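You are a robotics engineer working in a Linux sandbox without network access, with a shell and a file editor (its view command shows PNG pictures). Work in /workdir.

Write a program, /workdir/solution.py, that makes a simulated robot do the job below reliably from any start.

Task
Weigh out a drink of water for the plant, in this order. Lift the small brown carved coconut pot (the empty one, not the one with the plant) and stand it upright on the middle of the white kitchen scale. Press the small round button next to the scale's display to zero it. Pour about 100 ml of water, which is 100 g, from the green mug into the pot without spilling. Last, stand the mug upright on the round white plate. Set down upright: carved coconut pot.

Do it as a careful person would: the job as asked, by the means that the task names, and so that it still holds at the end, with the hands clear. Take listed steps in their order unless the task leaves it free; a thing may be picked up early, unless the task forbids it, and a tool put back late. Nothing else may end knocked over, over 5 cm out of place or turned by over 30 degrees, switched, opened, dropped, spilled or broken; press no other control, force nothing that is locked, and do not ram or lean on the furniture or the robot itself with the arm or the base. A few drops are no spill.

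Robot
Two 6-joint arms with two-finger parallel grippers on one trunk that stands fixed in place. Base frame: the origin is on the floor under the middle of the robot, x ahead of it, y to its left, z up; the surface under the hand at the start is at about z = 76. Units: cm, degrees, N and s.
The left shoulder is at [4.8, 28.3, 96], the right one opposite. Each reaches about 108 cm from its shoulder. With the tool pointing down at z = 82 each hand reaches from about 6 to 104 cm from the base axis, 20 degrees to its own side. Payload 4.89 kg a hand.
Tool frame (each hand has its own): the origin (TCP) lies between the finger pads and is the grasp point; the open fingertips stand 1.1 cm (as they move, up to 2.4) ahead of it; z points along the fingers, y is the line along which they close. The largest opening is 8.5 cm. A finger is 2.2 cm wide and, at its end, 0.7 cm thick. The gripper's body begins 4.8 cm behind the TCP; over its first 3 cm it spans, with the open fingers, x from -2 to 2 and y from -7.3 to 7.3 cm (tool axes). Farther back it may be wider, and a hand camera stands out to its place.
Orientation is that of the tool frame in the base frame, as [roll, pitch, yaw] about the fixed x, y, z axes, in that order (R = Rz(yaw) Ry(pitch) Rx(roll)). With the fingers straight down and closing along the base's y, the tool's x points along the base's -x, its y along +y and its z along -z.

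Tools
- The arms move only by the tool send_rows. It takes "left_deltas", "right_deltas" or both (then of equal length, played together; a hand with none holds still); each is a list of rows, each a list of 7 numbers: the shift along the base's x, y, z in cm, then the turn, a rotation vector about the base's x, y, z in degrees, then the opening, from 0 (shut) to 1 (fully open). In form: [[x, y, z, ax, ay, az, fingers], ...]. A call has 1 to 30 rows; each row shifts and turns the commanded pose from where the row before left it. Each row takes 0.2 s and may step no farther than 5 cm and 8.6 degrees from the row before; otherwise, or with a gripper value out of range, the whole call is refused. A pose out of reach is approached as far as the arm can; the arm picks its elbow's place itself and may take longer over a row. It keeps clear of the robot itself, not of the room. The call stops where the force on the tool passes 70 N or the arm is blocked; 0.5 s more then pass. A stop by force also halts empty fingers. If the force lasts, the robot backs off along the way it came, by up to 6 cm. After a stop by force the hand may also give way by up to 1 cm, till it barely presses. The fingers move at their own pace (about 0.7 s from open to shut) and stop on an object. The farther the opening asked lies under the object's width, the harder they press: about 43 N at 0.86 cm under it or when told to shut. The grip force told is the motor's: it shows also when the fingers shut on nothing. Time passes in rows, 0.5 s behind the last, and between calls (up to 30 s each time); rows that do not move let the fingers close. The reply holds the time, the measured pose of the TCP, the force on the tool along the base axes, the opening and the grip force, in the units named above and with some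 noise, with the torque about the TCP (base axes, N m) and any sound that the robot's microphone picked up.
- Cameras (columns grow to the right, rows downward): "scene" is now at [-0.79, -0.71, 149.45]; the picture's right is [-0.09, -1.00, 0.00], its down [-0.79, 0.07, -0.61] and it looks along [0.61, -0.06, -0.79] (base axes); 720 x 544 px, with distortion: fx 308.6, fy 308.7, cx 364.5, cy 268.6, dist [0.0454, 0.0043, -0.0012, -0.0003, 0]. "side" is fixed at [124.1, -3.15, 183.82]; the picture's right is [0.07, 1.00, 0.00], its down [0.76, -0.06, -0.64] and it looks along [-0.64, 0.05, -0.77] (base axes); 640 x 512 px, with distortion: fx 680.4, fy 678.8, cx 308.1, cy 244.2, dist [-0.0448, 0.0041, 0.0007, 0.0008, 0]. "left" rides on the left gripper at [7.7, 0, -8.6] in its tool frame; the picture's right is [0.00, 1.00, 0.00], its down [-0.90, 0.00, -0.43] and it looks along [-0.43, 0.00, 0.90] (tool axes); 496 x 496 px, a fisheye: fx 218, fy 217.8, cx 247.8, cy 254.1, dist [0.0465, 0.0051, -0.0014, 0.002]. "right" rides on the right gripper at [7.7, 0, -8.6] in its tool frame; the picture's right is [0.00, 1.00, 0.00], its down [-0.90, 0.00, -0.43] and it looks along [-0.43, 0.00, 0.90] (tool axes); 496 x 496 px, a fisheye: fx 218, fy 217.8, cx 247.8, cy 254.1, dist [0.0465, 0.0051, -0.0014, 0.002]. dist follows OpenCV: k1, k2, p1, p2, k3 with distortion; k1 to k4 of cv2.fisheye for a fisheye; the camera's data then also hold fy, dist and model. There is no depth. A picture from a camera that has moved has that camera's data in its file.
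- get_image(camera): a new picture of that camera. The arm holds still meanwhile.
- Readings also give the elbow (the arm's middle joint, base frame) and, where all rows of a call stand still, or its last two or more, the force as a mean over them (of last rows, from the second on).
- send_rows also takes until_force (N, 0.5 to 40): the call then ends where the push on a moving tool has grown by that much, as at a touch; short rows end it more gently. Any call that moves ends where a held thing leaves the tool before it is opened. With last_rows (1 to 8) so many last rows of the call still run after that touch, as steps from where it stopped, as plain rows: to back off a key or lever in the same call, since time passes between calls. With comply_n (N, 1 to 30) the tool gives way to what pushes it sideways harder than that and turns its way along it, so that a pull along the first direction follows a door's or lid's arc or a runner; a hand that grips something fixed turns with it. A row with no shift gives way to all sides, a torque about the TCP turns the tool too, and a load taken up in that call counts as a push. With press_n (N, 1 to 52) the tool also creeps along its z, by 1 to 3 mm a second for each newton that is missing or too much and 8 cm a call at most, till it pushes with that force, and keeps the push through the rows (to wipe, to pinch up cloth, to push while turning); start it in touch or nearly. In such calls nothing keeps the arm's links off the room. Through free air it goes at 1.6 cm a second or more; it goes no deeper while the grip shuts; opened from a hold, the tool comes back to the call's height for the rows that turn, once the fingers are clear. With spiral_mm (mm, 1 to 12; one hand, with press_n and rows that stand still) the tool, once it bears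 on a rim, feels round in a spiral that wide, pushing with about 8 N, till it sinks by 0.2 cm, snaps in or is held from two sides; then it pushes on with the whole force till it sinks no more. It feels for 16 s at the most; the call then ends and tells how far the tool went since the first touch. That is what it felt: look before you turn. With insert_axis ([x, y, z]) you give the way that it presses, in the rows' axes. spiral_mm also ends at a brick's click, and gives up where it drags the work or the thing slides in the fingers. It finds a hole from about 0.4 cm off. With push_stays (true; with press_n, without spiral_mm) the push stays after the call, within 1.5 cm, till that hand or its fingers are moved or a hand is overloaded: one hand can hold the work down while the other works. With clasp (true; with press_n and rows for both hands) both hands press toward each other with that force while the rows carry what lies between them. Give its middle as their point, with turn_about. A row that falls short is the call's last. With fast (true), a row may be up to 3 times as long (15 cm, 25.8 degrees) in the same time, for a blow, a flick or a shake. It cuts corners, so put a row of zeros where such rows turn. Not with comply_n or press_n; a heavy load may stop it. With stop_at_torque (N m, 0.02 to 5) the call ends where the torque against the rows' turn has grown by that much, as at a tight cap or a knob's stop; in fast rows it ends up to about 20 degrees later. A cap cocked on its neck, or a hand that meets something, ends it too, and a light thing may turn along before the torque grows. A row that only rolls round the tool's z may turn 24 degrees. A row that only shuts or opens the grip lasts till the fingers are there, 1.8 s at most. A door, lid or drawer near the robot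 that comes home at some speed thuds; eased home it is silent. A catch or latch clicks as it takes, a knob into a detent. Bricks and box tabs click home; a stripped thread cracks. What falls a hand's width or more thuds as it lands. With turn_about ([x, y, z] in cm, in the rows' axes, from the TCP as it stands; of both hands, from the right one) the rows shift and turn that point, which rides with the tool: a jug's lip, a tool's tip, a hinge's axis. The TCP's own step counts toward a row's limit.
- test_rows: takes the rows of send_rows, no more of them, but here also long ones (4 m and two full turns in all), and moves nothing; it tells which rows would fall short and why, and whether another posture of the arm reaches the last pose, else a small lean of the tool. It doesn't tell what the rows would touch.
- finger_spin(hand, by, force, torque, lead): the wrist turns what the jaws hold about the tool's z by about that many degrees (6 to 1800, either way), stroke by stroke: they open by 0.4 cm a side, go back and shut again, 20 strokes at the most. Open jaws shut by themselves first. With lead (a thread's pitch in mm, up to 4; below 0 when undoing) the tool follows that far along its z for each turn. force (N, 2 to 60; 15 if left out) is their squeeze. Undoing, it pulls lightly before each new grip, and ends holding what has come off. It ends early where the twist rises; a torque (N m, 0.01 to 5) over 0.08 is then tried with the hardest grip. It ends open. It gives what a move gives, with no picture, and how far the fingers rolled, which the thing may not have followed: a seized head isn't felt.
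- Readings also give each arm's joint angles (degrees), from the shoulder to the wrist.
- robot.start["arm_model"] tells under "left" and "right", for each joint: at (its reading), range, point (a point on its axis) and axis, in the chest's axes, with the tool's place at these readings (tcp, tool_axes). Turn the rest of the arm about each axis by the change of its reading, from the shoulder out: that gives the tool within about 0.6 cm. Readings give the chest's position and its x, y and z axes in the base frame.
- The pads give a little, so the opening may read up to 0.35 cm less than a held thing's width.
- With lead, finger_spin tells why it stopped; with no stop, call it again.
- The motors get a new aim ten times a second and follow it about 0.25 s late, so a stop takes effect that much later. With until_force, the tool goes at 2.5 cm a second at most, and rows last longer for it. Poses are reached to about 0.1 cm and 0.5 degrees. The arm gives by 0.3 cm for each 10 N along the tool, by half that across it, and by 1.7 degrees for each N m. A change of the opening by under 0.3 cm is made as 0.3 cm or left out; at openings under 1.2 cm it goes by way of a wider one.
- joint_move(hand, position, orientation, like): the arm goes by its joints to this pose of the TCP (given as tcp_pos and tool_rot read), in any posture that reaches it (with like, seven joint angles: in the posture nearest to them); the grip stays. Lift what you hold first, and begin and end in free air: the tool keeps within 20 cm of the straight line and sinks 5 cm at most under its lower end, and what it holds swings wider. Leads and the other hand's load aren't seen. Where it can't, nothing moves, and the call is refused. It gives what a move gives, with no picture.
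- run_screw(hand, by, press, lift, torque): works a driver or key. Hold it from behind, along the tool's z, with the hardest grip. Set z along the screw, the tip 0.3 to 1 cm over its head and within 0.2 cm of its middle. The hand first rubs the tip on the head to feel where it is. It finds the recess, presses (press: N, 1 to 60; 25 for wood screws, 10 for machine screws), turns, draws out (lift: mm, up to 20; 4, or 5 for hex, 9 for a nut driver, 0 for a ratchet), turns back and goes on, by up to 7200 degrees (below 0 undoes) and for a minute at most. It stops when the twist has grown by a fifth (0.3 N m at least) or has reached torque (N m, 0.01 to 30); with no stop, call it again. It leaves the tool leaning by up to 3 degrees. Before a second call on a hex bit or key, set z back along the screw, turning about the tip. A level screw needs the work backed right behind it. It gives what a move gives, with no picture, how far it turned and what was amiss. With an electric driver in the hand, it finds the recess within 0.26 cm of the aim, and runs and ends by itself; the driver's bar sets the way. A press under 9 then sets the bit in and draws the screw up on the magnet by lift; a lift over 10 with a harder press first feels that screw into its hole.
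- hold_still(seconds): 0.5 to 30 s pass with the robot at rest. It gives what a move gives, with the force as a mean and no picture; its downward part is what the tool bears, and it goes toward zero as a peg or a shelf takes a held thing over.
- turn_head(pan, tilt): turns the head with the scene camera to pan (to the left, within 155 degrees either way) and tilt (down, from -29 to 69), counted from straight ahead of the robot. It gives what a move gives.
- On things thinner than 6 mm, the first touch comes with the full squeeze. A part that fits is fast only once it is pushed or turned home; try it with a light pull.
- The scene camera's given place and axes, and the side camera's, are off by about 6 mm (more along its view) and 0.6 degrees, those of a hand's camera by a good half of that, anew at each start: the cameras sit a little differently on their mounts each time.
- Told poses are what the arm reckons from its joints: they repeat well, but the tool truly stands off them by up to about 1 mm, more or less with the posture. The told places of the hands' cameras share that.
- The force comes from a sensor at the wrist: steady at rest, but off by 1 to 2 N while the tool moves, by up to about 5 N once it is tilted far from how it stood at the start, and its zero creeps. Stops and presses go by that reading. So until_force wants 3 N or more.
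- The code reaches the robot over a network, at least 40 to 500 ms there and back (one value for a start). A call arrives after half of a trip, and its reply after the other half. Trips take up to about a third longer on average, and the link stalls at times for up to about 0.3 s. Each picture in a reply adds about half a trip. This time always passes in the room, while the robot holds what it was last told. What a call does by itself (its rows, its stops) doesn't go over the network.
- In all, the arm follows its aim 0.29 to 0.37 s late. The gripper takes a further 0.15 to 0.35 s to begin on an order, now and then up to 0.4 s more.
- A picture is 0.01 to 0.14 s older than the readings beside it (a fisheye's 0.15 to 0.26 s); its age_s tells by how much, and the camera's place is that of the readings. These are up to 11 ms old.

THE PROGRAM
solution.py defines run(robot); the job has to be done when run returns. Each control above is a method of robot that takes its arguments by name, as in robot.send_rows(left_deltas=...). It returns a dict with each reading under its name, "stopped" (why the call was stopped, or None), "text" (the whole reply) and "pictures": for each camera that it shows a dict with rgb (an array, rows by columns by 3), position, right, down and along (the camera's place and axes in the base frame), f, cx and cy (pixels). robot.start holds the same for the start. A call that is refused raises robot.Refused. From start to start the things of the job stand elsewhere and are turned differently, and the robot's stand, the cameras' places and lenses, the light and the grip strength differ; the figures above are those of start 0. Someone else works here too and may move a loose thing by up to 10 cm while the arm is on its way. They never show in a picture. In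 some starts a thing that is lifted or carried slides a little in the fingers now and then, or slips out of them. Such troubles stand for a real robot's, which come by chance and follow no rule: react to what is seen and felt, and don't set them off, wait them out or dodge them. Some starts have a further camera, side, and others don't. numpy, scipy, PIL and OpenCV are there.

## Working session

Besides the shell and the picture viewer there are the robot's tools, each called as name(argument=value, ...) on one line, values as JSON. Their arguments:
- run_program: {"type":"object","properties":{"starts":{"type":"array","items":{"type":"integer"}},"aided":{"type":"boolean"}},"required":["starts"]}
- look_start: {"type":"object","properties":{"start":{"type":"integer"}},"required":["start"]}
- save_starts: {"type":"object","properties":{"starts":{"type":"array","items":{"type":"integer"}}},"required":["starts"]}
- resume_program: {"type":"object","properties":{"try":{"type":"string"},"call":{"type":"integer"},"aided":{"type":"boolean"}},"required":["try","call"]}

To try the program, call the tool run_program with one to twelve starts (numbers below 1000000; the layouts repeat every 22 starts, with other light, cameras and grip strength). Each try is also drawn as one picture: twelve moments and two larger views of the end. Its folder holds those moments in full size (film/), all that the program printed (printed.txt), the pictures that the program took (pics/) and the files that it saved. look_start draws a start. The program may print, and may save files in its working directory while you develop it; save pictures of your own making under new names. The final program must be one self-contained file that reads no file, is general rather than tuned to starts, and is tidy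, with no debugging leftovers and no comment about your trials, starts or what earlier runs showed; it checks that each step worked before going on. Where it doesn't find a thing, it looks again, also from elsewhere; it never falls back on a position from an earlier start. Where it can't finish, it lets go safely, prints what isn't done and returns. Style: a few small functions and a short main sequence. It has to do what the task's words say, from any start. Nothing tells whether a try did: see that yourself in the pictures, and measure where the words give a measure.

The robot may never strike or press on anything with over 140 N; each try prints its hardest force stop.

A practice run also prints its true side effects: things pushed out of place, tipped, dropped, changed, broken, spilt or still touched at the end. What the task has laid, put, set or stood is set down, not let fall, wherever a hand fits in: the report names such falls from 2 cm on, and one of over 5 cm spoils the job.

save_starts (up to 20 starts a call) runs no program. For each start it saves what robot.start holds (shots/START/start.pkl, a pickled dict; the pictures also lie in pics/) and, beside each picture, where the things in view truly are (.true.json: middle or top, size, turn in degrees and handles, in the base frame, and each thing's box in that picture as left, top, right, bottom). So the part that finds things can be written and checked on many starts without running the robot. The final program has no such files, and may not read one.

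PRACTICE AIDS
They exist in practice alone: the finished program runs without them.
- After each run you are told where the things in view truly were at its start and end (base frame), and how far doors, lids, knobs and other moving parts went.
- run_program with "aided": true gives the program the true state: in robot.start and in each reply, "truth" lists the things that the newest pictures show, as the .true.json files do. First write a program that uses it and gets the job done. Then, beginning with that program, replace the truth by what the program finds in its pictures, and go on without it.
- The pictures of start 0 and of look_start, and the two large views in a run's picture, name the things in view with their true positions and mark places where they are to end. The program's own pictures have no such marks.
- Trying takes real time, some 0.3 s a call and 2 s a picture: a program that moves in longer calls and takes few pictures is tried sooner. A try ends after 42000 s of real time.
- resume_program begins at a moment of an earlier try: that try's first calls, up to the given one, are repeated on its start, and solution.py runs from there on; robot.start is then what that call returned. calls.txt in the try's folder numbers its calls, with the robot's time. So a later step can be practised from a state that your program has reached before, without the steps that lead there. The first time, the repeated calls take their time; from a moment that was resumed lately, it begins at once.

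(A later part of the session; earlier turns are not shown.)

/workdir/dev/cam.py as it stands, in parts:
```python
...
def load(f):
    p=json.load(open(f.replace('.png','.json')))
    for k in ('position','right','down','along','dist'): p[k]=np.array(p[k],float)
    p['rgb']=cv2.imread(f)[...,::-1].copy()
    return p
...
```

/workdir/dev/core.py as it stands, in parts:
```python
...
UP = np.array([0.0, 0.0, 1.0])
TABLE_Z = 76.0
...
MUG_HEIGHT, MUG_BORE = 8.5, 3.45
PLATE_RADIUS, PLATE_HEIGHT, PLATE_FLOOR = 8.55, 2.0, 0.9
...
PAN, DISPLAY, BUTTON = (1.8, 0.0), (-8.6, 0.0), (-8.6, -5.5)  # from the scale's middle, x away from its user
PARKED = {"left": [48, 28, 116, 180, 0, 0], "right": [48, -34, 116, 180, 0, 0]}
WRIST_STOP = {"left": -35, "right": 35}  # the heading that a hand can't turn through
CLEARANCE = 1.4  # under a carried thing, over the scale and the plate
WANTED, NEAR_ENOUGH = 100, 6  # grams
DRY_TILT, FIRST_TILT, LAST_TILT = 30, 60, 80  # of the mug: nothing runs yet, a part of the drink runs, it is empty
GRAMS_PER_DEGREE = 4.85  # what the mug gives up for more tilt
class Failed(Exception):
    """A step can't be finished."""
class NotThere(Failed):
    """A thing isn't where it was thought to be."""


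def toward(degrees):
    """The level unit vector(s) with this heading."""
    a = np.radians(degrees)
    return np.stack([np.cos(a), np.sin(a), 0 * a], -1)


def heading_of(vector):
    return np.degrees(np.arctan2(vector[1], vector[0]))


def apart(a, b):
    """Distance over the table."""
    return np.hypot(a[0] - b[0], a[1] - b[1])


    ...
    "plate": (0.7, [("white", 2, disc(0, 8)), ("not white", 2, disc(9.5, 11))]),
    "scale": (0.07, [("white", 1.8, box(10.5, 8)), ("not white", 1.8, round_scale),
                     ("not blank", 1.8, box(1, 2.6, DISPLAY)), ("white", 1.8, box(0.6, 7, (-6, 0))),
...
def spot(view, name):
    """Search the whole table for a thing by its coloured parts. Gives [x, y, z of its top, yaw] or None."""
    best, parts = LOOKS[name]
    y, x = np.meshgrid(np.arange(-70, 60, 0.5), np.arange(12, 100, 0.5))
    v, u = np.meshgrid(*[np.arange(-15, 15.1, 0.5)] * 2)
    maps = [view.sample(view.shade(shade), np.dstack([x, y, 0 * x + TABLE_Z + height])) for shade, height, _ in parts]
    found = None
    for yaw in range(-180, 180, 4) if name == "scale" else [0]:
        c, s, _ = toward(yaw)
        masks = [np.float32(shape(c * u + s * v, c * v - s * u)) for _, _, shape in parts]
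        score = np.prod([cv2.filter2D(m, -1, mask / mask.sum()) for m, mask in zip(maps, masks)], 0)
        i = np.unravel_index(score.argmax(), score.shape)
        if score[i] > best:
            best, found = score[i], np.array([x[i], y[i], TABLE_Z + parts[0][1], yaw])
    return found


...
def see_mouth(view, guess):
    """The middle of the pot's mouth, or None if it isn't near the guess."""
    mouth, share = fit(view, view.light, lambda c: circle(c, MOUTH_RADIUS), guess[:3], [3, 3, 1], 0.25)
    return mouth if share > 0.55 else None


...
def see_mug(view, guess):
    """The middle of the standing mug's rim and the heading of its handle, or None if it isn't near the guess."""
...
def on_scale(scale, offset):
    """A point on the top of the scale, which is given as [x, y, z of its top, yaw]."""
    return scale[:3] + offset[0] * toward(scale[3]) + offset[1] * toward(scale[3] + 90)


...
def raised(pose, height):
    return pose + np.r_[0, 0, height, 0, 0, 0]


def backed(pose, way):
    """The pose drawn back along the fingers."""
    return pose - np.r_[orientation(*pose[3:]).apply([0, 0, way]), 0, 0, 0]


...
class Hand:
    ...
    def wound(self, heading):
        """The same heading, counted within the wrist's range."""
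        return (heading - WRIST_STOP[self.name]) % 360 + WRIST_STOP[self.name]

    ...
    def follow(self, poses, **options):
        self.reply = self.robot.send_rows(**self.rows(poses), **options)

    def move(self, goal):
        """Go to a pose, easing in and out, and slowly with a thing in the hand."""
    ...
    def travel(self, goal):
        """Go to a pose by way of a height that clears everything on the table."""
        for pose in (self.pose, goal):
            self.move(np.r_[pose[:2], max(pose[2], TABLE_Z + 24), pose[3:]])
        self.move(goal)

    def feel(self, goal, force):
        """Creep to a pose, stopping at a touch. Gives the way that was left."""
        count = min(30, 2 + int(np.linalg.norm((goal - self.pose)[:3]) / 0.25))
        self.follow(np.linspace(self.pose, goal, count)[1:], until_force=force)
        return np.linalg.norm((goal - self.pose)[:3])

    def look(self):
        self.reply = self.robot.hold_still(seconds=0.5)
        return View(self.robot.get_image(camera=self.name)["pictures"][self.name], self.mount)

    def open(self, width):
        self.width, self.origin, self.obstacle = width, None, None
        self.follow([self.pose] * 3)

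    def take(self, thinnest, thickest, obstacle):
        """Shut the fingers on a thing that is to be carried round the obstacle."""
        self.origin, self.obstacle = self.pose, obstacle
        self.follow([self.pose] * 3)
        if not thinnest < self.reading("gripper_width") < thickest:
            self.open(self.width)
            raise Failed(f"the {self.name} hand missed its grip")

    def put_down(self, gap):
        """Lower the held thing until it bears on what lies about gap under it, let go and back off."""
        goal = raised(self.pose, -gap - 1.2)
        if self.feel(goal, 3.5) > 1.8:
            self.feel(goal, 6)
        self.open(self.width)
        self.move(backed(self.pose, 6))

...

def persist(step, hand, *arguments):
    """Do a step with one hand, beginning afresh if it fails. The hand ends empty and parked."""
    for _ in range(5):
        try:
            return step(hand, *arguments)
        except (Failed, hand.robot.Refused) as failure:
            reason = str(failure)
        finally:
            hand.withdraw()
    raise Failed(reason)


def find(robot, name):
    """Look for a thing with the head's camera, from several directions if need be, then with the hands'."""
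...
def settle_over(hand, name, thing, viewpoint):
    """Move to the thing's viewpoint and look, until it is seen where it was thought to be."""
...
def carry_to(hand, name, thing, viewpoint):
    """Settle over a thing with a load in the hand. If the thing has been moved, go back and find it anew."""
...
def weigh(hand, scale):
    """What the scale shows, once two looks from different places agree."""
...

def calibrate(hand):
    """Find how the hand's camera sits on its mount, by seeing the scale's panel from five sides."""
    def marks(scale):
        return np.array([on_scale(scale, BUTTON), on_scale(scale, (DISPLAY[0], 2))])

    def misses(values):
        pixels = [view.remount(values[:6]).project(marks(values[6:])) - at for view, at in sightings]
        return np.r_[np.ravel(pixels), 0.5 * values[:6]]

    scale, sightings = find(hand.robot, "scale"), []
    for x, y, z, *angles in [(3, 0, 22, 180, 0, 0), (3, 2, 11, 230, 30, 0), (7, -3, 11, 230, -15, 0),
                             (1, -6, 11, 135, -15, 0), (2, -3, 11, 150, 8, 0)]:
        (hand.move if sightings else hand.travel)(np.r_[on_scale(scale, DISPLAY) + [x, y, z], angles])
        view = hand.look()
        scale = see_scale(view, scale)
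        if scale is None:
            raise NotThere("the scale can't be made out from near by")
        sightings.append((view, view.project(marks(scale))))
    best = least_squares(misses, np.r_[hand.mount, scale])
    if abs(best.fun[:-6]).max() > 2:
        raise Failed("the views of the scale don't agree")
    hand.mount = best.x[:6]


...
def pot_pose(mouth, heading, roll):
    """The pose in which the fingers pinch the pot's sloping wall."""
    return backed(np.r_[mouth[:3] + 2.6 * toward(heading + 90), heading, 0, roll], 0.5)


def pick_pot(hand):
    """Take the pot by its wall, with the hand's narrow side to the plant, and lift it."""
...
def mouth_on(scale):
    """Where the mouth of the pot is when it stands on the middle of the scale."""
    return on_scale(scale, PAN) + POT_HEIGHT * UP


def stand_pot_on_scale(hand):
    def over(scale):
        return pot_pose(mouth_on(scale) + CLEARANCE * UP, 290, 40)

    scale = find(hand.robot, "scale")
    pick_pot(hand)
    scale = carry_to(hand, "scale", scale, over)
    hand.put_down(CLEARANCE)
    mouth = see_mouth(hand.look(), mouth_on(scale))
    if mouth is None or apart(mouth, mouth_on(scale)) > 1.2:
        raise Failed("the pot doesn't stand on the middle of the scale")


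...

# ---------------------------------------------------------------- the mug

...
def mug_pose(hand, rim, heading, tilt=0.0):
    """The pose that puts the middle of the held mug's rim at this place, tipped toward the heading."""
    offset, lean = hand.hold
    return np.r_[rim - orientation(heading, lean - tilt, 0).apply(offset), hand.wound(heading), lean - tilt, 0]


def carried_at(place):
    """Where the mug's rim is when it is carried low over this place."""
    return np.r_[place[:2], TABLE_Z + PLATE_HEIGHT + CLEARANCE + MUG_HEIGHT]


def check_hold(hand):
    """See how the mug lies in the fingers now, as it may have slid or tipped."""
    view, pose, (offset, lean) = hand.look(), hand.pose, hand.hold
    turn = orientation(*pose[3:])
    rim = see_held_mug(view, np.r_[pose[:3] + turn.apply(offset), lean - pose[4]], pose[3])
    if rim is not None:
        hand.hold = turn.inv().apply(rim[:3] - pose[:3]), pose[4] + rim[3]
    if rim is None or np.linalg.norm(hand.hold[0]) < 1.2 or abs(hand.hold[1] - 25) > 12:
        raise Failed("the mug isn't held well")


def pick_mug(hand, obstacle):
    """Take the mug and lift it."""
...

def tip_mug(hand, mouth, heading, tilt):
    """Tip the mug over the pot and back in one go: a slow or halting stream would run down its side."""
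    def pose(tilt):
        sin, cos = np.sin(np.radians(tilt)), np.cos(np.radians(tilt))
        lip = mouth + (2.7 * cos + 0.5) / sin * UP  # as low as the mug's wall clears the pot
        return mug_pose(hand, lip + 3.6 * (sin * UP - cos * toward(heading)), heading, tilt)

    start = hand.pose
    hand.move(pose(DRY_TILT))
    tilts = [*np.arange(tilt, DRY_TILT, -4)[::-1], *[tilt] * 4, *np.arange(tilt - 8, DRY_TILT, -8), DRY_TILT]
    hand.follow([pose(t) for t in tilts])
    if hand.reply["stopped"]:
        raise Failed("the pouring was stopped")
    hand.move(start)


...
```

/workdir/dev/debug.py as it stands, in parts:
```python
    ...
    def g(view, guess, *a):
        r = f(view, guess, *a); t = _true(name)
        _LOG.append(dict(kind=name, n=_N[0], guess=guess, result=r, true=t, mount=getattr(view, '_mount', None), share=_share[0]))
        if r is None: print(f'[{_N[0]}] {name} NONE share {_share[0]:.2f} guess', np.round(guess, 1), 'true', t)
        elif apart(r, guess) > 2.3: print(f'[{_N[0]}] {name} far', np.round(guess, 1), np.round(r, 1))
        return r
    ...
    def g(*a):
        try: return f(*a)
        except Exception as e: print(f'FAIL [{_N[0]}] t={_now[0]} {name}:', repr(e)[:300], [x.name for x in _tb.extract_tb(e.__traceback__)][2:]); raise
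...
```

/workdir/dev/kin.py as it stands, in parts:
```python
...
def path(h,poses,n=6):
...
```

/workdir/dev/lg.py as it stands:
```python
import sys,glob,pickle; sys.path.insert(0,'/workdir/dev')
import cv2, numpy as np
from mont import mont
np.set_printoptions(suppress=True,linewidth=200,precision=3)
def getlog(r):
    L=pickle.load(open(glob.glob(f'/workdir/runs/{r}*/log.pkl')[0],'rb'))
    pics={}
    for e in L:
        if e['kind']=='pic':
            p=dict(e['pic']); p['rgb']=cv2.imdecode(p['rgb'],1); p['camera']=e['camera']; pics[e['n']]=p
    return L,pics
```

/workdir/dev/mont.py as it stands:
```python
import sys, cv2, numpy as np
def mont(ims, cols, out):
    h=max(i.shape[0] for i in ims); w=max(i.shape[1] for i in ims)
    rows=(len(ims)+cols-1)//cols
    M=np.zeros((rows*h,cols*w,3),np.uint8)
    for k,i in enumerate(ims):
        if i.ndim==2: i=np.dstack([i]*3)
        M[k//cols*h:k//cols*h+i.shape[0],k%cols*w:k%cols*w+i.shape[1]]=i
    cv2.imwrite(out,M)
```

```bash
cd /workdir/dev; python -c "
from lg import *
L,P=getlog('015_start57'); C=[e for e in L if e['kind']=='call' and e['call']=='send_rows']
for e in C:
    if e['n'] in (23,26):
        a=e['args']; k=[k for k in a if 'deltas' in k][0]; h=k[:-7]; o='right' if h=='left' else 'left'
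        print('>>',e['n'],k,len(a[k]),np.array(a[k]).sum(0)[:6]); print(' ; '.join(l[:330] for l in e['text'].split('\n') if not l.startswith((o,'chest','head'))))
"; ls ../runs/015_start57/pics
```

```text
>> 23 right_deltas 3 [0. 0. 0. 0. 0. 0.]
time: 142.2 ; right_tcp_pos: [48.0, -33.96, 115.92] ; right_tool_rot: [-180.0, 0.1, -179.8] ; right_contact_force: [-0.4, -0.5, -0.2] ; right_mean force: [-0.53, -0.39, -0.16] ; right_moment: [0.06, -0.04, 0.0] ; right_gripper_width: 0.0 ; right_grasp_force: 21.6 ; right_joint angles: [-7.5, -11.6, 0.0, 98.0, 86.4, 90.0, -7.6] ; right_elbow: [-2.4, -40.2, 137.61] ; right joints allow a turn about the tool's z of: [180.0, -160.0]
>> 23 right_deltas 9 [  9.305  17.873 -15.92   -0.004   0.1     3.8  ]
time: 144.8 ; right_tcp_pos: [57.33, -16.11, 100.0] ; right_tool_rot: [-180.0, 0.1, -176.3] ; right_contact_force: [-0.4, -0.2, 0.4] ; right_moment: [0.01, -0.07, 0.0] ; right_gripper_width: 0.0 ; right_grasp_force: 21.6 ; right_joint angles: [13.3, 12.2, 0.0, 97.6, 109.9, 90.0, 9.5] ; right_elbow: [14.59, -39.2, 137.51] ; right joints allow a turn about the tool's z of: [160.0, -180.0]
>> 23 right_deltas 7 [ -0.025   0.023 -17.2    -0.007   0.1     0.3  ]
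time: 147.0 ; right_tcp_pos: [57.35, -16.15, 84.4] ; right_tool_rot: [-179.9, -0.3, -175.7] ; right_contact_force: [-1.0, -1.2, 1.9] ; right_moment: [0.14, -0.06, 0.02] ; right_gripper_width: 0.0 ; right_grasp_force: 0.1 ; right_joint angles: [13.3, 23.6, 0.0, 108.6, 131.8, 90.0, 9.0] ; right_elbow: [22.43, -37.4, 134.99] ; right joints allow a turn about the tool's z of: [160.0, -180.0] ; stops so far: 1, the hardest at 70 N ; stopped in row 7 (right hand): the force on the tool passed its limit at 70 N (the readings are from after the stop); the commanded pose is now the measured one
>> 23 right_deltas 3 [0. 0. 0. 0. 0. 0.]
time: 148.3 ; right_tcp_pos: [57.35, -16.13, 84.41] ; right_tool_rot: [-179.9, -0.3, -175.7] ; right_contact_force: [-0.2, -0.9, 0.8] ; right_mean force: [-0.57, -0.92, 0.79] ; right_moment: [0.09, -0.01, 0.0] ; right_gripper_width: 0.0 ; right_grasp_force: 0.0 ; right_joint angles: [13.3, 23.5, 0.0, 108.6, 131.8, 90.0, 9.0] ; right_elbow: [22.43, -37.4, 134.99] ; right joints allow a turn about the tool's z of: [160.0, -180.0] ; stops so far: 1, the hardest at 70 N
>> 23 right_deltas 5 [0.025 0.011 5.    0.    0.    0.   ]
time: 150.1 ; right_tcp_pos: [57.33, -16.14, 89.36] ; right_tool_rot: [-179.9, -0.3, -175.7] ; right_contact_force: [0.0, -0.5, -0.4] ; right_moment: [0.06, 0.01, -0.01] ; right_gripper_width: 0.0 ; right_grasp_force: 0.1 ; right_joint angles: [13.3, 19.2, 0.0, 105.9, 124.7, 90.1, 9.0] ; right_elbow: [19.4, -38.11, 136.1] ; right joints allow a turn about the tool's z of: [160.0, -180.0] ; stops so far: 1, the hardest at 70 N
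>> 23 right_deltas 6 [ 0.    0.   10.64  0.    0.    0.  ]
time: 152.1 ; right_tcp_pos: [57.31, -16.17, 100.03] ; right_tool_rot: [-179.9, -0.3, -175.7] ; right_contact_force: [-0.5, -0.5, -0.2] ; right_moment: [0.07, -0.07, -0.01] ; right_gripper_width: 0.0 ; right_grasp_force: 0.1 ; right_joint angles: [13.3, 12.4, 0.0, 97.3, 109.4, 90.1, 9.0] ; right_elbow: [14.71, -39.21, 137.5] ; right joints allow a turn about the tool's z of: [160.0, -180.0] ; stops so far: 1, the hardest at 70 N
>> 23 right_deltas 9 [ -9.31  -17.83   15.97    0.111  -0.296  -4.3  ]
time: 154.7 ; right_tcp_pos: [47.99, -33.98, 115.95] ; right_tool_rot: [179.7, 0.0, 179.8] ; right_contact_force: [0.3, 0.0, 0.1] ; right_moment: [0.0, 0.04, -0.01] ; right_gripper_width: 0.0 ; right_grasp_force: 0.0 ; right_joint angles: [-7.6, -11.6, 0.0, 97.9, 86.2, 89.7, -7.4] ; right_elbow: [-2.39, -40.19, 137.6] ; right joints allow a turn about the tool's z of: [180.0, -160.0] ; stops so far: 1, the hardest at 70 N
>> 26 right_deltas 3 [0. 0. 0. 0. 0. 0.]
time: 181.6 ; right_tcp_pos: [47.94, -33.98, 116.0] ; right_tool_rot: [-179.8, 0.0, -179.9] ; right_contact_force: [-0.5, -0.4, 0.4] ; right_mean force: [-0.46, -0.57, 0.53] ; right_moment: [0.06, -0.07, 0.0] ; right_gripper_width: 0.0 ; right_grasp_force: 0.1 ; right_joint angles: [-7.4, -11.6, 0.0, 97.9, 86.3, 90.2, -7.4] ; right_elbow: [-2.39, -40.21, 137.62] ; right joints allow a turn about the tool's z of: [180.0, -160.0] ; stops so far: 1, the hardest at 70 N
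>> 26 right_deltas 9 [  9.46  17.98 -16.     0.2    0.    -0.1 ]
time: 184.2 ; right_tcp_pos: [57.42, -15.93, 100.05] ; right_tool_rot: [179.9, -0.2, -179.9] ; right_contact_force: [-0.4, -0.9, 0.7] ; right_moment: [0.12, -0.06, -0.01] ; right_gripper_width: 0.0 ; right_grasp_force: 0.1 ; right_joint angles: [13.4, 12.5, 0.0, 97.2, 109.6, 89.9, 13.4] ; right_elbow: [14.81, -39.21, 137.49] ; right joints allow a turn about the tool's z of: [160.0, -180.0] ; stops so far: 1, the hardest at 70 N
>> 26 right_deltas 7 [ -0.02  -0.07 -17.25  -0.1   -0.2   -0.1 ]
time: 186.4 ; right_tcp_pos: [57.53, -16.23, 83.82] ; right_tool_rot: [177.6, 1.5, 179.6] ; right_contact_force: [-6.4, -11.8, 27.1] ; right_moment: [1.56, -0.6, 0.1] ; right_gripper_width: 0.0 ; right_grasp_force: 0.1 ; right_joint angles: [12.3, 23.5, 0.0, 110.7, 136.2, 88.0, 12.7] ; right_elbow: [22.4, -37.7, 135.0] ; right joints allow a turn about the tool's z of: [160.0, -180.0] ; stops so far: 1, the hardest at 70 N
>> 26 right_deltas 3 [0. 0. 0. 0. 0. 0.]
time: 187.8 ; right_tcp_pos: [57.54, -16.22, 83.78] ; right_tool_rot: [177.4, 1.6, 179.6] ; right_contact_force: [-4.9, -11.4, 25.9] ; right_mean force: [-5.04, -11.48, 25.99] ; right_moment: [1.56, -0.48, 0.08] ; right_gripper_width: 0.0 ; right_grasp_force: 0.1 ; right_joint angles: [12.2, 23.5, 0.0, 110.8, 136.4, 87.8, 12.6] ; right_elbow: [22.4, -37.7, 135.0] ; right joints allow a turn about the tool's z of: [160.0, -180.0] ; stops so far: 1, the hardest at 70 N
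>> 26 right_deltas 5 [-0.141 -0.226  4.993  0.     0.     0.   ]
time: 189.5 ; right_tcp_pos: [57.22, -16.28, 87.73] ; right_tool_rot: [180.0, 0.2, 179.5] ; right_contact_force: [0.2, -0.8, 0.0] ; right_moment: [0.11, 0.04, -0.02] ; right_gripper_width: 0.0 ; right_grasp_force: 0.1 ; right_joint angles: [13.2, 20.2, 0.0, 107.6, 127.9, 90.0, 13.6] ; right_elbow: [20.1, -38.0, 135.91] ; right joints allow a turn about the tool's z of: [160.0, -180.0] ; stops so far: 1, the hardest at 70 N
000_left.json
000_left.png
000_right.json
000_right.png
000_scene.json
000_scene.png
000_side.json
000_side.png
003_scene.json
003_scene.png
008_right.json
008_right.png
012_right.json
012_right.png
016_right.json
016_right.png
020_right.json
020_right.png
023_right.json
023_right.png
031_scene.json
031_scene.png
036_left.json
036_left.png
040_left.json
040_left.png
044_left.json
044_left.png
048_left.json
048_left.png
051_left.json
051_left.png
059_scene.json
059_scene.png
061_scene.json
061_scene.png
063_scene.json
063_scene.png
065_scene.json
065_scene.png
071_left.json
071_left.png
075_left.json
075_left.png
078_left.json
078_left.png
086_left.json
086_left.png
089_left.json
089_left.png
095_left.json
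095_left.png
103_scene.json
103_scene.png
114_scene.json
114_scene.png
120_right.json
120_right.png
127_scene.json
127_scene.png
```

View /workdir/runs/015_start57/film.png

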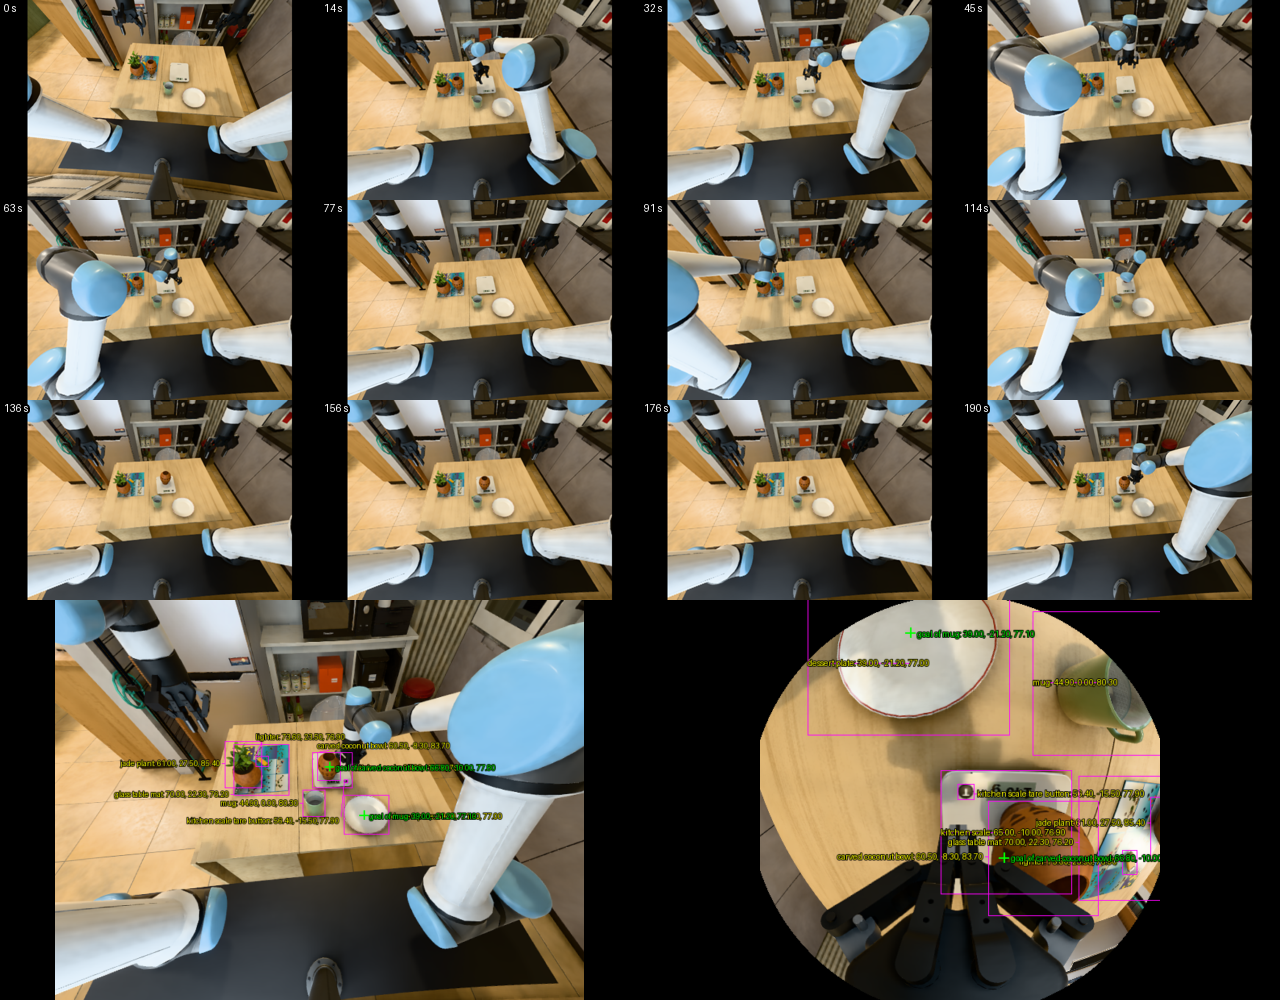

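```bash
cd /workdir; cat > solution.py <<'EOF'
def run(robot):
    r = robot.get_image(camera="right")
    r = robot.get_image(camera="scene")
    print(r["text"][:300])
EOF
```

```text
(no output)
```

resume_program(try="015_start57", call=86)

```text
start 57: the program ran to its end; ended at 146 s after 2 calls; force stops 0; side effects: none; picture: runs/016_start57/film.png
truly, at the start (base frame, cm): carved coconut bowl middle [63.8, 15.2, 82.3], turned 180.0 degrees; kitchen scale pan top [66.8, -10.0, 77.8], turned -90.0 degrees; kitchen scale tare button middle [56.4, -15.5, 77.9], slid to -0.0 (shut 0.0, open 0.2); mug middle [44.9, 0.0, 80.3], turned 44.0 degrees; dessert plate middle [39.0, -21.2, 77.0], turned -178.0 degrees; jade plant middle [61.0, 27.5, 85.4], turned 180.0 degrees; kitchen scale middle [65.0, -10.0, 76.9], turned -90.0 degrees; glass table mat middle [70.0, 22.3, 76.2], turned 180.0 degrees
truly, at the end (base frame, cm): carved coconut bowl middle [66.8, -9.9, 83.7], turned -167.0 degrees; kitchen scale pan top [66.8, -10.0, 77.8], turned -90.0 degrees; kitchen scale tare button middle [56.4, -15.5, 77.9], slid to -0.0 (shut 0.0, open 0.2); mug middle [44.9, 0.0, 80.3], turned 44.0 degrees; dessert plate middle [39.0, -21.2, 77.0], turned -178.0 degrees; kitchen scale middle [65.0, -10.0, 76.9], turned -90.0 degrees; jade plant middle [61.0, 27.5, 85.4], turned 180.0 degrees
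truly, parts that move: kitchen scale tare button slides from 0 (shut) to 2 (open) mm: -0 at the start, -0 to -0 on the way, -0 at the end
taken
```

```bash
cd /workdir; cat > solution.py <<'EOF'
def run(robot):
    for k in range(12):
        r = robot.send_rows(right_deltas=[[0,0,-1.3,0,0,0,0]], until_force=4)
        p = robot.get_image(camera="right")
        t = p.get("truth"); t = t["things"] if isinstance(t, dict) else t
        print(r["right_tcp_pos"], r["right_contact_force"], r["stopped"], [x["centre"] for x in t if "coconut" in x["name"]])
EOF
```

```text
(no output)
```

resume_program(try="015_start57", call=86, aided=true)

```text
start 57: the program ran to its end; ended at 164 s after 24 calls; force stops 0; side effects: none; picture: runs/017_start57/film.png
truly, at the start (base frame, cm): carved coconut bowl middle [63.8, 15.2, 82.3], turned 180.0 degrees; kitchen scale pan top [66.8, -10.0, 77.8], turned -90.0 degrees; kitchen scale tare button middle [56.4, -15.5, 77.9], slid to -0.0 (shut 0.0, open 0.2); mug middle [44.9, 0.0, 80.3], turned 44.0 degrees; dessert plate middle [39.0, -21.2, 77.0], turned -178.0 degrees; jade plant middle [61.0, 27.5, 85.4], turned 180.0 degrees; kitchen scale middle [65.0, -10.0, 76.9], turned -90.0 degrees; glass table mat middle [70.0, 22.3, 76.2], turned 180.0 degrees
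truly, at the end (base frame, cm): carved coconut bowl middle [60.5, -8.4, 83.7], turned -167.0 degrees; kitchen scale tare button middle [56.4, -15.5, 77.9], slid to -0.0 (shut 0.0, open 0.2); mug middle [44.9, 0.0, 80.3], turned 44.0 degrees; dessert plate middle [39.0, -21.2, 77.0], turned -178.0 degrees; kitchen scale middle [65.0, -10.0, 76.9], turned -90.0 degrees; jade plant middle [61.0, 27.5, 85.4], turned 180.0 degrees; glass table mat middle [70.0, 22.3, 76.2], turned 180.0 degrees; lighter middle [73.6, 23.5, 76.9], turned -138.0 degrees
truly, parts that move: kitchen scale tare button slides from 0 (shut) to 2 (open) mm: -0 at the start, -0 to -0 on the way, -0 at the end
[57.32, -16.1, 98.71] [-0.3, -1.2, 0.8] None [[66.8, -9.9, 83.7]]
[57.32, -16.14, 97.42] [-0.3, -0.5, 0.8] None [[66.8, -9.9, 83.7]]
[57.35, -16.12, 96.13] [-0.3, -0.5, 0.2] None [[61.6, -8.7, 83.7]]
[57.35, -16.12, 94.79] [-0.5, -0.5, 0.6] None [[60.5, -8.4, 83.7]]
[57.32, -16.1, 93.5] [-0.5, -0.6, 0.2] None [[60.5, -8.4, 83.7]]
[57.32, -16.14, 92.27] [-0.5, -0.6, 0.5] None [[60.5, -8.4, 83.7]]
[57.29, -16.12, 90.93] [-0.5, -0.6, 0.4] None [[60.5, -8.4, 83.7]]
[57.32, -16.11, 89.61] [-0.1, -0.6, 0.5] None [[60.5, -8.4, 83.7]]
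[57.29, -16.11, 88.3] [-0.2, -0.4, 0.6] None [[60.5, -8.4, 83.7]]
[57.29, -16.1, 87.06] [-0.2, -0.1, 0.7] None [[60.5, -8.4, 83.7]]
[57.3, -16.13, 85.69] [-0.2, -0.4, 0.5] None [[60.5, -8.4, 83.7]]
[57.27, -16.11, 84.4] [-0.5, -0.7, 0.5] None [[60.5, -8.4, 83.7]]
```

```bash
cd /workdir/dev; cat core.py debug.py > ../solution.py; for s in 56 58 59 60 62 63 64; do echo "== $s"; python - <<EOF
from lg import *
L,P=getlog('015_start$s')
t=0
import re
for e in L:
    if e['kind']=='call':
        m=re.search(r'time: ([\d.]+)',e['text']); t=m.group(1) if m else t
    if e['kind']=='hold': print(t,'hold',e['n'],e['new'][0].round(2),round(e['new'][1],1),'share',round(e['share'],2))
    if e['kind']=='tip': print(t,'  tip',round(e['tilt'],1))
    if e['kind']=='read': print(t,'  read',e['result'],end=';')
print()
EOF
done
```

```text
== 56
181.4   read 0;185.7   read 0;239.8 hold 31 [ 1.11  0.07 -2.4 ] 24.4 share 0.83
244.2 hold 32 [ 1.13  0.03 -2.41] 24.1 share 0.82
267.0   read 0;271.4   read 0;275.8 hold 37 [ 0.78  0.03 -2.42] 21.8 share 0.79
286.0   tip 60
293.4   read 67;298.1   read 67;302.7 hold 41 [ 0.5   0.02 -2.32] 17.5 share 0.78
313.6   tip 66.8
319.1   read 99;323.6   read 99;331.0 hold 45 [ 0.27  0.01 -2.23] 14.7 share 0.77
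343.5 hold 48 [ 0.29 -0.01 -2.25] 14.4 share 0.79

== 58
152.5   read 0;155.7   read 0;197.1 hold 34 [ 1.01  0.01 -2.36] 24.7 share 0.8
200.3 hold 35 [ 1.03 -0.01 -2.36] 24.5 share 0.78
216.6   read 0;219.9   read 0;223.2 hold 40 [ 1.06  0.03 -2.36] 24.5 share 0.74
232.2   tip 60
234.6   read 61;237.9   read 61;241.1 hold 44 [ 1.06  0.01 -2.38] 24.8 share 0.8
250.7   tip 68.0
253.1   read 100;256.4   read 100;262.3 hold 48 [ 1.04 -0.02 -2.37] 24.8 share 0.8
273.1 hold 51 [ 1.03  0.04 -2.36] 25.2 share 0.81

== 59
161.1   read 0;164.6   read 0;207.7 hold 32 [ 1.2   0.01 -2.55] 25.7 share 0.79
211.3 hold 33 [ 1.19 -0.02 -2.57] 25.8 share 0.81
228.1   read 0;231.8   read 0;235.4 hold 38 [ 1.2  -0.07 -2.57] 24.5 share 0.83
244.7   tip 60
249.1   read 64;252.8   read 64;256.4 hold 42 [ 1.18 -0.08 -2.55] 25.6 share 0.88
266.3   tip 67.4
270.7   read 97;274.3   read 97;280.6 hold 46 [ 1.17 -0.06 -2.59] 25.4 share 0.83
289.9 hold 48 [ 1.19 -0.03 -2.54] 25.6 share 0.79

== 60
151.1   read 0;154.2   read 0;198.6 hold 34 [ 1.27 -0.03 -2.43] 25.7 share 0.8
201.8 hold 35 [ 1.27 -0.03 -2.4 ] 25.9 share 0.8
220.6   read 0;223.8   read 0;227.1 hold 40 [ 1.28 -0.02 -2.44] 25.7 share 0.81
236.0   tip 60
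238.3   read 58;241.6   read 58;244.8 hold 44 [ 1.29 -0.03 -2.43] 25.8 share 0.81
254.2   tip 68.7
256.6   read 100;259.9   read 100;265.7 hold 48 [ 1.29 -0.01 -2.36] 24.9 share 0.79
274.1 hold 51 [ 0.89 -0.03 -2.25] 19.0 share 0.77

== 62
188.2   read 0;192.6   read 0;245.7 hold 32 [ 1.3   0.12 -2.32] 24.8 share 0.74
250.5 hold 33 [ 1.27  0.1  -2.31] 25.1 share 0.73
273.2   read 0;277.7   read 0;282.4 hold 38 [ 1.21  0.02 -2.35] 25.3 share 0.77
292.8   tip 60
296.6   read 58;301.5   read 58;306.2 hold 42 [ 1.23  0.03 -2.31] 25.4 share 0.78
317.5   tip 68.7
323.3   read 101;327.9   read 101;335.4 hold 46 [ 1.23  0.02 -2.34] 25.3 share 0.77
348.4 hold 48 [ 1.24  0.03 -2.3 ] 25.5 share 0.78

== 63
190.3   read 0;194.8   read 0;249.3 hold 34 [ 1.02 -0.02 -2.23] 26.0 share 0.8
253.9 hold 35 [ 0.99 -0.06 -2.2 ] 25.7 share 0.8
271.7   read 0;276.2   read 0;280.7 hold 40 [ 0.93 -0.   -2.24] 25.2 share 0.79
291.4   tip 60
297.1   read 60;301.8   read 60;306.4 hold 44 [ 0.96  0.01 -2.2 ] 26.3 share 0.8
317.5   tip 68.2
323.2   read 99;327.8   read 99;335.6 hold 48 [ 0.95  0.01 -2.25] 26.3 share 0.8
349.6 hold 51 [ 0.98  0.   -2.24] 26.8 share 0.8

== 64
143.7   read 0;146.8   read 0;191.2 hold 33 [ 1.14  0.05 -2.49] 24.7 share 0.81
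194.7 hold 34 [ 1.15  0.08 -2.48] 24.9 share 0.81
211.1   read 0;214.4   read 0;217.6 hold 39 [ 1.04 -0.01 -2.53] 25.3 share 0.79
226.5   tip 60
230.3   read 62;233.5   read 62;236.7 hold 43 [ 1.08 -0.02 -2.5 ] 25.6 share 0.8
246.0   tip 67.8
248.3   read 98;251.6   read 98;257.3 hold 47 [ 1.04 -0.01 -2.55] 25.1 share 0.81
267.9 hold 50 [ 1.06 -0.04 -2.54] 26.2 share 0.8
```

```bash
cd /workdir/dev; cat col.py | head -20; python - <<'EOF'
import json,glob,collections,numpy as np
D=collections.defaultdict(list)
for i in range(22):
    seen={}
    for f in glob.glob(f'/workdir/shots/{i}/pics/*.true.json'):
        t=json.load(open(f)); t=t['things'] if isinstance(t,dict) else t
        for x in t: seen[x['name']]=x
    for n,x in seen.items(): D[n].append((x.get('centre') or x.get('top'))+list(x.get('size',[0,0,0])))
for n,v in D.items():
    v=np.array(v); print(n,len(v),v.min(0).round(1),v.max(0).round(1))
EOF
python - <<'EOF'
import sys; sys.path.insert(0,'/workdir/dev')
from lg import *
for s in (56,58,59,60,62,63,64):
    L,P=getlog(f'015_start{s}')
    sc=None; out=[]
    for e in L:
        if e['kind']=='see_scale' and e['result'] is not None: sc=e['result']
        if e['kind']=='see_mouth' and e['result'] is not None and e['result'][1]<0:
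            a=np.radians(sc[3]); m=sc[:3]+[1.8*np.cos(a),1.8*np.sin(a),11.8]
            out.append((e['n'],(e['result']-m).round(2).tolist(),round(e['share'],2)))
    print(s,out)
EOF
```

```text
import sys,glob,json; sys.path.insert(0,'/workdir/dev')
from mont import *; from cam import *
def T(i):
    t={}
    for f in glob.glob(f'/workdir/shots/{i}/pics/*.true.json'):
        for x in json.load(open(f))['things']: t[x['name']]=x
    return t
def feat(rgb):
    l=np.log(rgb.astype(np.float32)+8)
    return np.stack([l[...,1]-l[...,0],l[...,2]-l[...,1],l.mean(-1)],-1)
if __name__=='__main__':
  for cam in ('scene','right'):
    out={}
    for i in range(40):
        p=load(f'shots/{i}/pics/000_{cam}.png'); t=T(i)
        w=np.median(feat(plane(p,[55,-5,76],[0,-1,0],[-1,0,0],35,25,1)).reshape(-1,3),0)
        out.setdefault('wood',[]).append(w)
        def at(n,P):
            uv=project(p,P); c=cv2.getRectSubPix(p['rgb'],(3,3),tuple(map(float,uv)))
            out.setdefault(n,[]).append(feat(c).reshape(-1,3).mean(0)-w)
carved coconut bowl 22 [58.8 10.2 82.3 10.  10.  11.8] [63.8 20.2 82.3 10.  10.  11.8]
kitchen scale pan 22 [ 61.8 -15.   77.8  14.6  14. ] [66.8 -5.  77.8 14.6 14. ]
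kitchen scale tare button 22 [ 51.4 -20.5  77.9   0.    0.    0. ] [ 56.4 -10.5  77.9   0.    0.    0. ]
mug 22 [ 30.  -16.9  80.3  10.5   7.5   8.5] [48.8 11.4 80.3 10.5  7.5  8.5]
dessert plate 22 [ 33.4 -39.2  77.   18.   17.1   2.1] [58.4 -6.8 77.  18.  17.1  2.1]
jade plant 22 [56.  22.5 85.4 12.  12.  18. ] [61.  32.5 85.4 12.  12.  18. ]
kitchen scale 13 [ 60.  -15.   76.9  17.   22.    1.8] [65.  -5.  76.9 17.  22.   1.8]
glass table mat 7 [70.  17.3 76.2 31.  23.5  0.4] [70.  27.3 76.2 31.  23.5  0.4]
lighter 6 [73.6 18.5 76.9  7.8  2.2  1.1] [73.6 28.5 76.9  7.8  2.2  1.1]
56 [(21, [0.01, 0.19, 0.31], np.float64(0.77)), (34, [-0.06, 0.43, -0.05], np.float64(1.0)), (38, [-0.07, 0.38, 0.09], np.float64(0.93)), (42, [-0.07, 0.41, -0.03], np.float64(0.9))]
58 [(22, [0.15, 0.15, 0.29], np.float64(0.77)), (37, [0.0, 0.33, -0.21], np.float64(1.0)), (41, [0.03, 0.31, -0.17], np.float64(0.94)), (45, [0.04, 0.34, -0.22], np.float64(0.94))]
59 [(22, [0.29, -0.2, 0.28], np.float64(0.73)), (35, [0.16, 0.17, -0.13], np.float64(0.99)), (39, [0.15, 0.13, -0.08], np.float64(0.94)), (43, [0.14, 0.16, -0.1], np.float64(0.97))]
60 [(22, [0.08, 0.3, 0.1], np.float64(0.81)), (37, [0.09, 0.56, -0.29], np.float64(0.97)), (41, [0.13, 0.63, -0.17], np.float64(1.0)), (45, [0.17, 0.67, -0.26], np.float64(0.99))]
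62 [(21, [0.17, -0.02, -0.05], np.float64(0.86)), (35, [0.25, -0.02, -0.07], np.float64(0.97)), (39, [0.25, -0.05, -0.06], np.float64(0.96)), (43, [0.24, -0.03, -0.07], np.float64(0.96))]
63 [(22, [0.05, 0.27, 0.28], np.float64(0.83)), (37, [0.04, 0.29, 0.07], np.float64(1.0)), (41, [-0.04, 0.39, 0.16], np.float64(0.96)), (45, [-0.05, 0.38, 0.14], np.float64(0.97))]
64 [(21, [0.09, 0.43, 0.28], np.float64(0.81)), (36, [-0.07, 0.51, -0.17], np.float64(1.0)), (40, [-0.02, 0.54, -0.05], np.float64(0.98)), (44, [-0.03, 0.58, -0.12], np.float64(0.98))]
```

View /workdir/start0/pics/000_side.png

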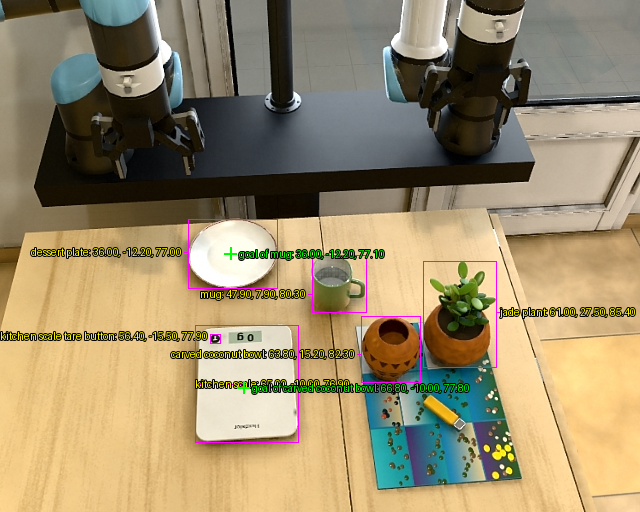

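```bash
cd /workdir/dev; cp core.py core_v2.py; python - <<'EOF'
s=open('core.py').read()
def rep(a,b):
    global s
    assert s.count(a)==1,(s.count(a),a)
    s=s.replace(a,b)
rep('''PARKED = {"left": [48, 28, 116, 180, 0, 0], "right": [48, -34, 116, 180, 0, 0]}''','''PARKED = {"left": [46, 40, 116, 180, 0, 0], "right": [46, -46, 116, 180, 0, 0]}''')
rep('WANTED, NEAR_ENOUGH = 100, 6','WANTED, NEAR_ENOUGH = 100, 8')
rep('''    """A thing isn't where it was thought to be."""

''','''    """A thing isn't where it was thought to be."""


class PotAstray(Exception):
    """The pot doesn't stand on the middle of the scale, or no longer does."""


class Job:
    """What has been seen and done so far."""
    scale = plate = None  # where they were last seen
    wet = False  # whether the pouring has begun
    tilt = 0  # the farthest that the mug has surely been tipped
    grams = 0  # what the scale last showed

''')
rep('"scale": (0.07,','"scale": (0.12,')
rep('np.meshgrid(np.arange(-70, 60, 0.5), np.arange(12, 100, 0.5))','np.meshgrid(np.arange(-62, 54, 0.5), np.arange(16, 96, 0.5))')
rep('''        self.open(self.width)
        self.move(backed(self.pose, 5))
        self.travel''','''        self.open(self.width)
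        with suppress(Failed):
            self.move(backed(self.pose, 5))
        self.travel''')
rep('''def persist(step, hand, *arguments):''','''def persist(step, hand, job):''')
rep('''step(hand, *arguments)''','''step(hand, job)''')
rep('''def calibrate(hand):''','''def calibrate(hand, job):''')
rep('''    hand.mount = best.x[:6]
''','''    hand.mount, job.scale = best.x[:6], best.x[6:]
''')
i=s.index('def stand_pot_on_scale(hand):'); j=s.index('# ---------------------------------------------------------------- the mug')
s=s[:i]+'''def see_pot_on(hand, scale):
    """See that the pot stands on the middle of the scale. Gives its mouth."""
    mouth = see_mouth(hand.look(), mouth_on(scale))
    if mouth is None or apart(mouth, mouth_on(scale)) > 1.5:
        raise PotAstray
    return mouth


def stand_pot_on_scale(hand, job):
    def over(scale):
        return pot_pose(mouth_on(scale) + CLEARANCE * UP, 290, 40)

    pick_pot(hand)
    job.scale = carry_to(hand, "scale", job.scale, over)
    hand.put_down(CLEARANCE)
    see_pot_on(hand, job.scale)


def check_pot(hand, job):
    """Look from above whether the pot still stands where it was put."""
    hand.travel(np.r_[mouth_on(job.scale) + 5 * toward(job.scale[3]) + 11 * UP, hand.wound(job.scale[3] + 180), 0, 0])
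    see_pot_on(hand, job.scale)


def zero_scale(hand, job):
    """Press the button with the shut fingers, and see the display go to nought."""
    def over(scale):
        return np.r_[on_scale(scale, BUTTON) + 5 * UP, hand.wound(scale[3] + 180), 0, 0]

    hand.open(0)
    check_pot(hand, job)
    hand.move(raised(over(job.scale), 12))
    if hand.feel(over(job.scale), 4) > 0.5:
        raise Failed("the way down to the button isn't free")
    job.scale = settle_over(hand, "scale", job.scale, over)
    hand.feel(raised(over(job.scale), -3.2), 5)
    hand.move(over(job.scale))
    if weigh(hand, job.scale) > 1:
        raise Failed("the scale didn't go to zero")


'''+s[j:]
rep('''    """See how the mug lies in the fingers now, as it may have slid or tipped."""''','''    """See how the mug lies in the fingers now, as it may have slid. Gives the angle by which it has swung back."""''')
rep('''    if rim is None or np.linalg.norm(hand.hold[0]) < 1.2 or abs(hand.hold[1] - 25) > 12:
        raise Failed("the mug isn't held well")
''','''    if rim is None or np.linalg.norm(hand.hold[0]) < 1.2 or not 9 < hand.hold[1] < 37:
        raise Failed("the mug isn't held well")
    return lean - hand.hold[1]
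''')
i=s.index('def tip_mug(')
s=s[:i]+'''def tip_mug(hand, job, tilt):
    """Tip the mug over the pot and back in one go: a slow or halting stream would run down its side."""
    def pose(tilt):
        sin, cos = np.sin(np.radians(tilt)), np.cos(np.radians(tilt))
        lip = mouth + (2.7 * cos + 0.5) / sin * UP  # as low as the mug's wall clears the pot
        return mug_pose(hand, lip + 3.6 * (sin * UP - cos * toward(heading)), heading, tilt)

    check_hold(hand)
    start, heading, mouth = hand.pose, job.scale[3] + 90, see_pot_on(hand, job.scale)
    try:
        hand.move(pose(DRY_TILT))
        see_pot_on(hand, job.scale)
        job.wet = True
        tilts = [*np.arange(tilt, DRY_TILT, -4)[::-1], *[tilt] * 4, *np.arange(tilt - 8, DRY_TILT, -8), DRY_TILT]
        hand.follow([pose(t) for t in tilts])
        if hand.reply["stopped"]:
            raise Failed("the pouring was stopped")
    finally:
        hand.move(start)
    swung = check_hold(hand)
    job.tilt = tilt - swung if swung > 2 else tilt


def pour(hand, job):
    """Pour a part of the drink, then tip the mug as much farther as the scale says is missing."""
    def beside(away, height):
        heading = job.scale[3] + 90
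        return mug_pose(hand, carried_at(mouth_on(job.scale) - away * toward(heading)) + height * UP, heading)

    way_in = [(19, 0), (19, 11), (11, 11)]  # near the pot, the mug's foot is higher than the pot
    for place in way_in:
        hand.move(beside(*place))
    try:
        for _ in range(8):
            job.grams = weigh(hand, job.scale)
            if job.grams >= WANTED - NEAR_ENOUGH or job.tilt == LAST_TILT:
                break
            enough = job.tilt + (WANTED - job.grams) / GRAMS_PER_DEGREE
            tip_mug(hand, job, np.clip(enough, FIRST_TILT, LAST_TILT))
    finally:
        for place in reversed(way_in):
            hand.move(beside(*place))


def stand_mug_on_plate(hand, job):
    def over(plate):
        return mug_pose(hand, carried_at(plate), 120)

    check_hold(hand)
    job.plate = carry_to(hand, "plate", job.plate, over)
    check_hold(hand)
    hand.move(over(job.plate))
    hand.put_down(PLATE_HEIGHT + CLEARANCE - PLATE_FLOOR)
    mug = see_mug(hand.look(), np.r_[job.plate[:2], TABLE_Z + PLATE_FLOOR + MUG_HEIGHT])
    if mug is None or apart(mug, job.plate) > 2:
        raise Failed("the mug doesn't stand on the middle of the plate")


def pour_and_stand_mug_on_plate(hand, job):
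    check_pot(hand, job)
    pick_mug(hand, mouth_on(job.scale))
    pour(hand, job)
    stand_mug_on_plate(hand, job)


# ---------------------------------------------------------------- the job

def work_through(to_do, job):
    """Do the steps in order, striking them off. A pot that was moved is stood back and, if still dry, zeroed anew."""
    steps = list(to_do)
    for _ in range(20):
        try:
            persist(*to_do[0], job)
            del to_do[0]
        except PotAstray:
            to_do[:] = [steps[0], *to_do] if job.wet and to_do[0] != steps[0] else to_do if job.wet else steps
        if not to_do:
            return
    raise Failed("the pot doesn't stay on the middle of the scale")


def run(robot):
    left, right, job = Hand(robot, "left"), Hand(robot, "right"), Job()
    to_do = [(stand_pot_on_scale, left), (zero_scale, right), (pour_and_stand_mug_on_plate, right), (check_pot, right)]
    try:
        left.travel(PARKED["left"])
        persist(calibrate, right, job)
        persist(calibrate, left, job)
        job.plate = find(robot, "plate")
        work_through(to_do, job)
        print(f"The scale shows {job.grams} g." if abs(job.grams - WANTED) <= 10 else f"Not done: {job.grams} g were poured.")
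    except (Failed, robot.Refused) as failure:
        print(f"Not done: {', '.join(step.__name__.replace('_', ' ') for step, _ in to_do)}. Reason: {failure}.")
'''
open('core.py','w').write(s)
EOF
```

```text
(no output)
```

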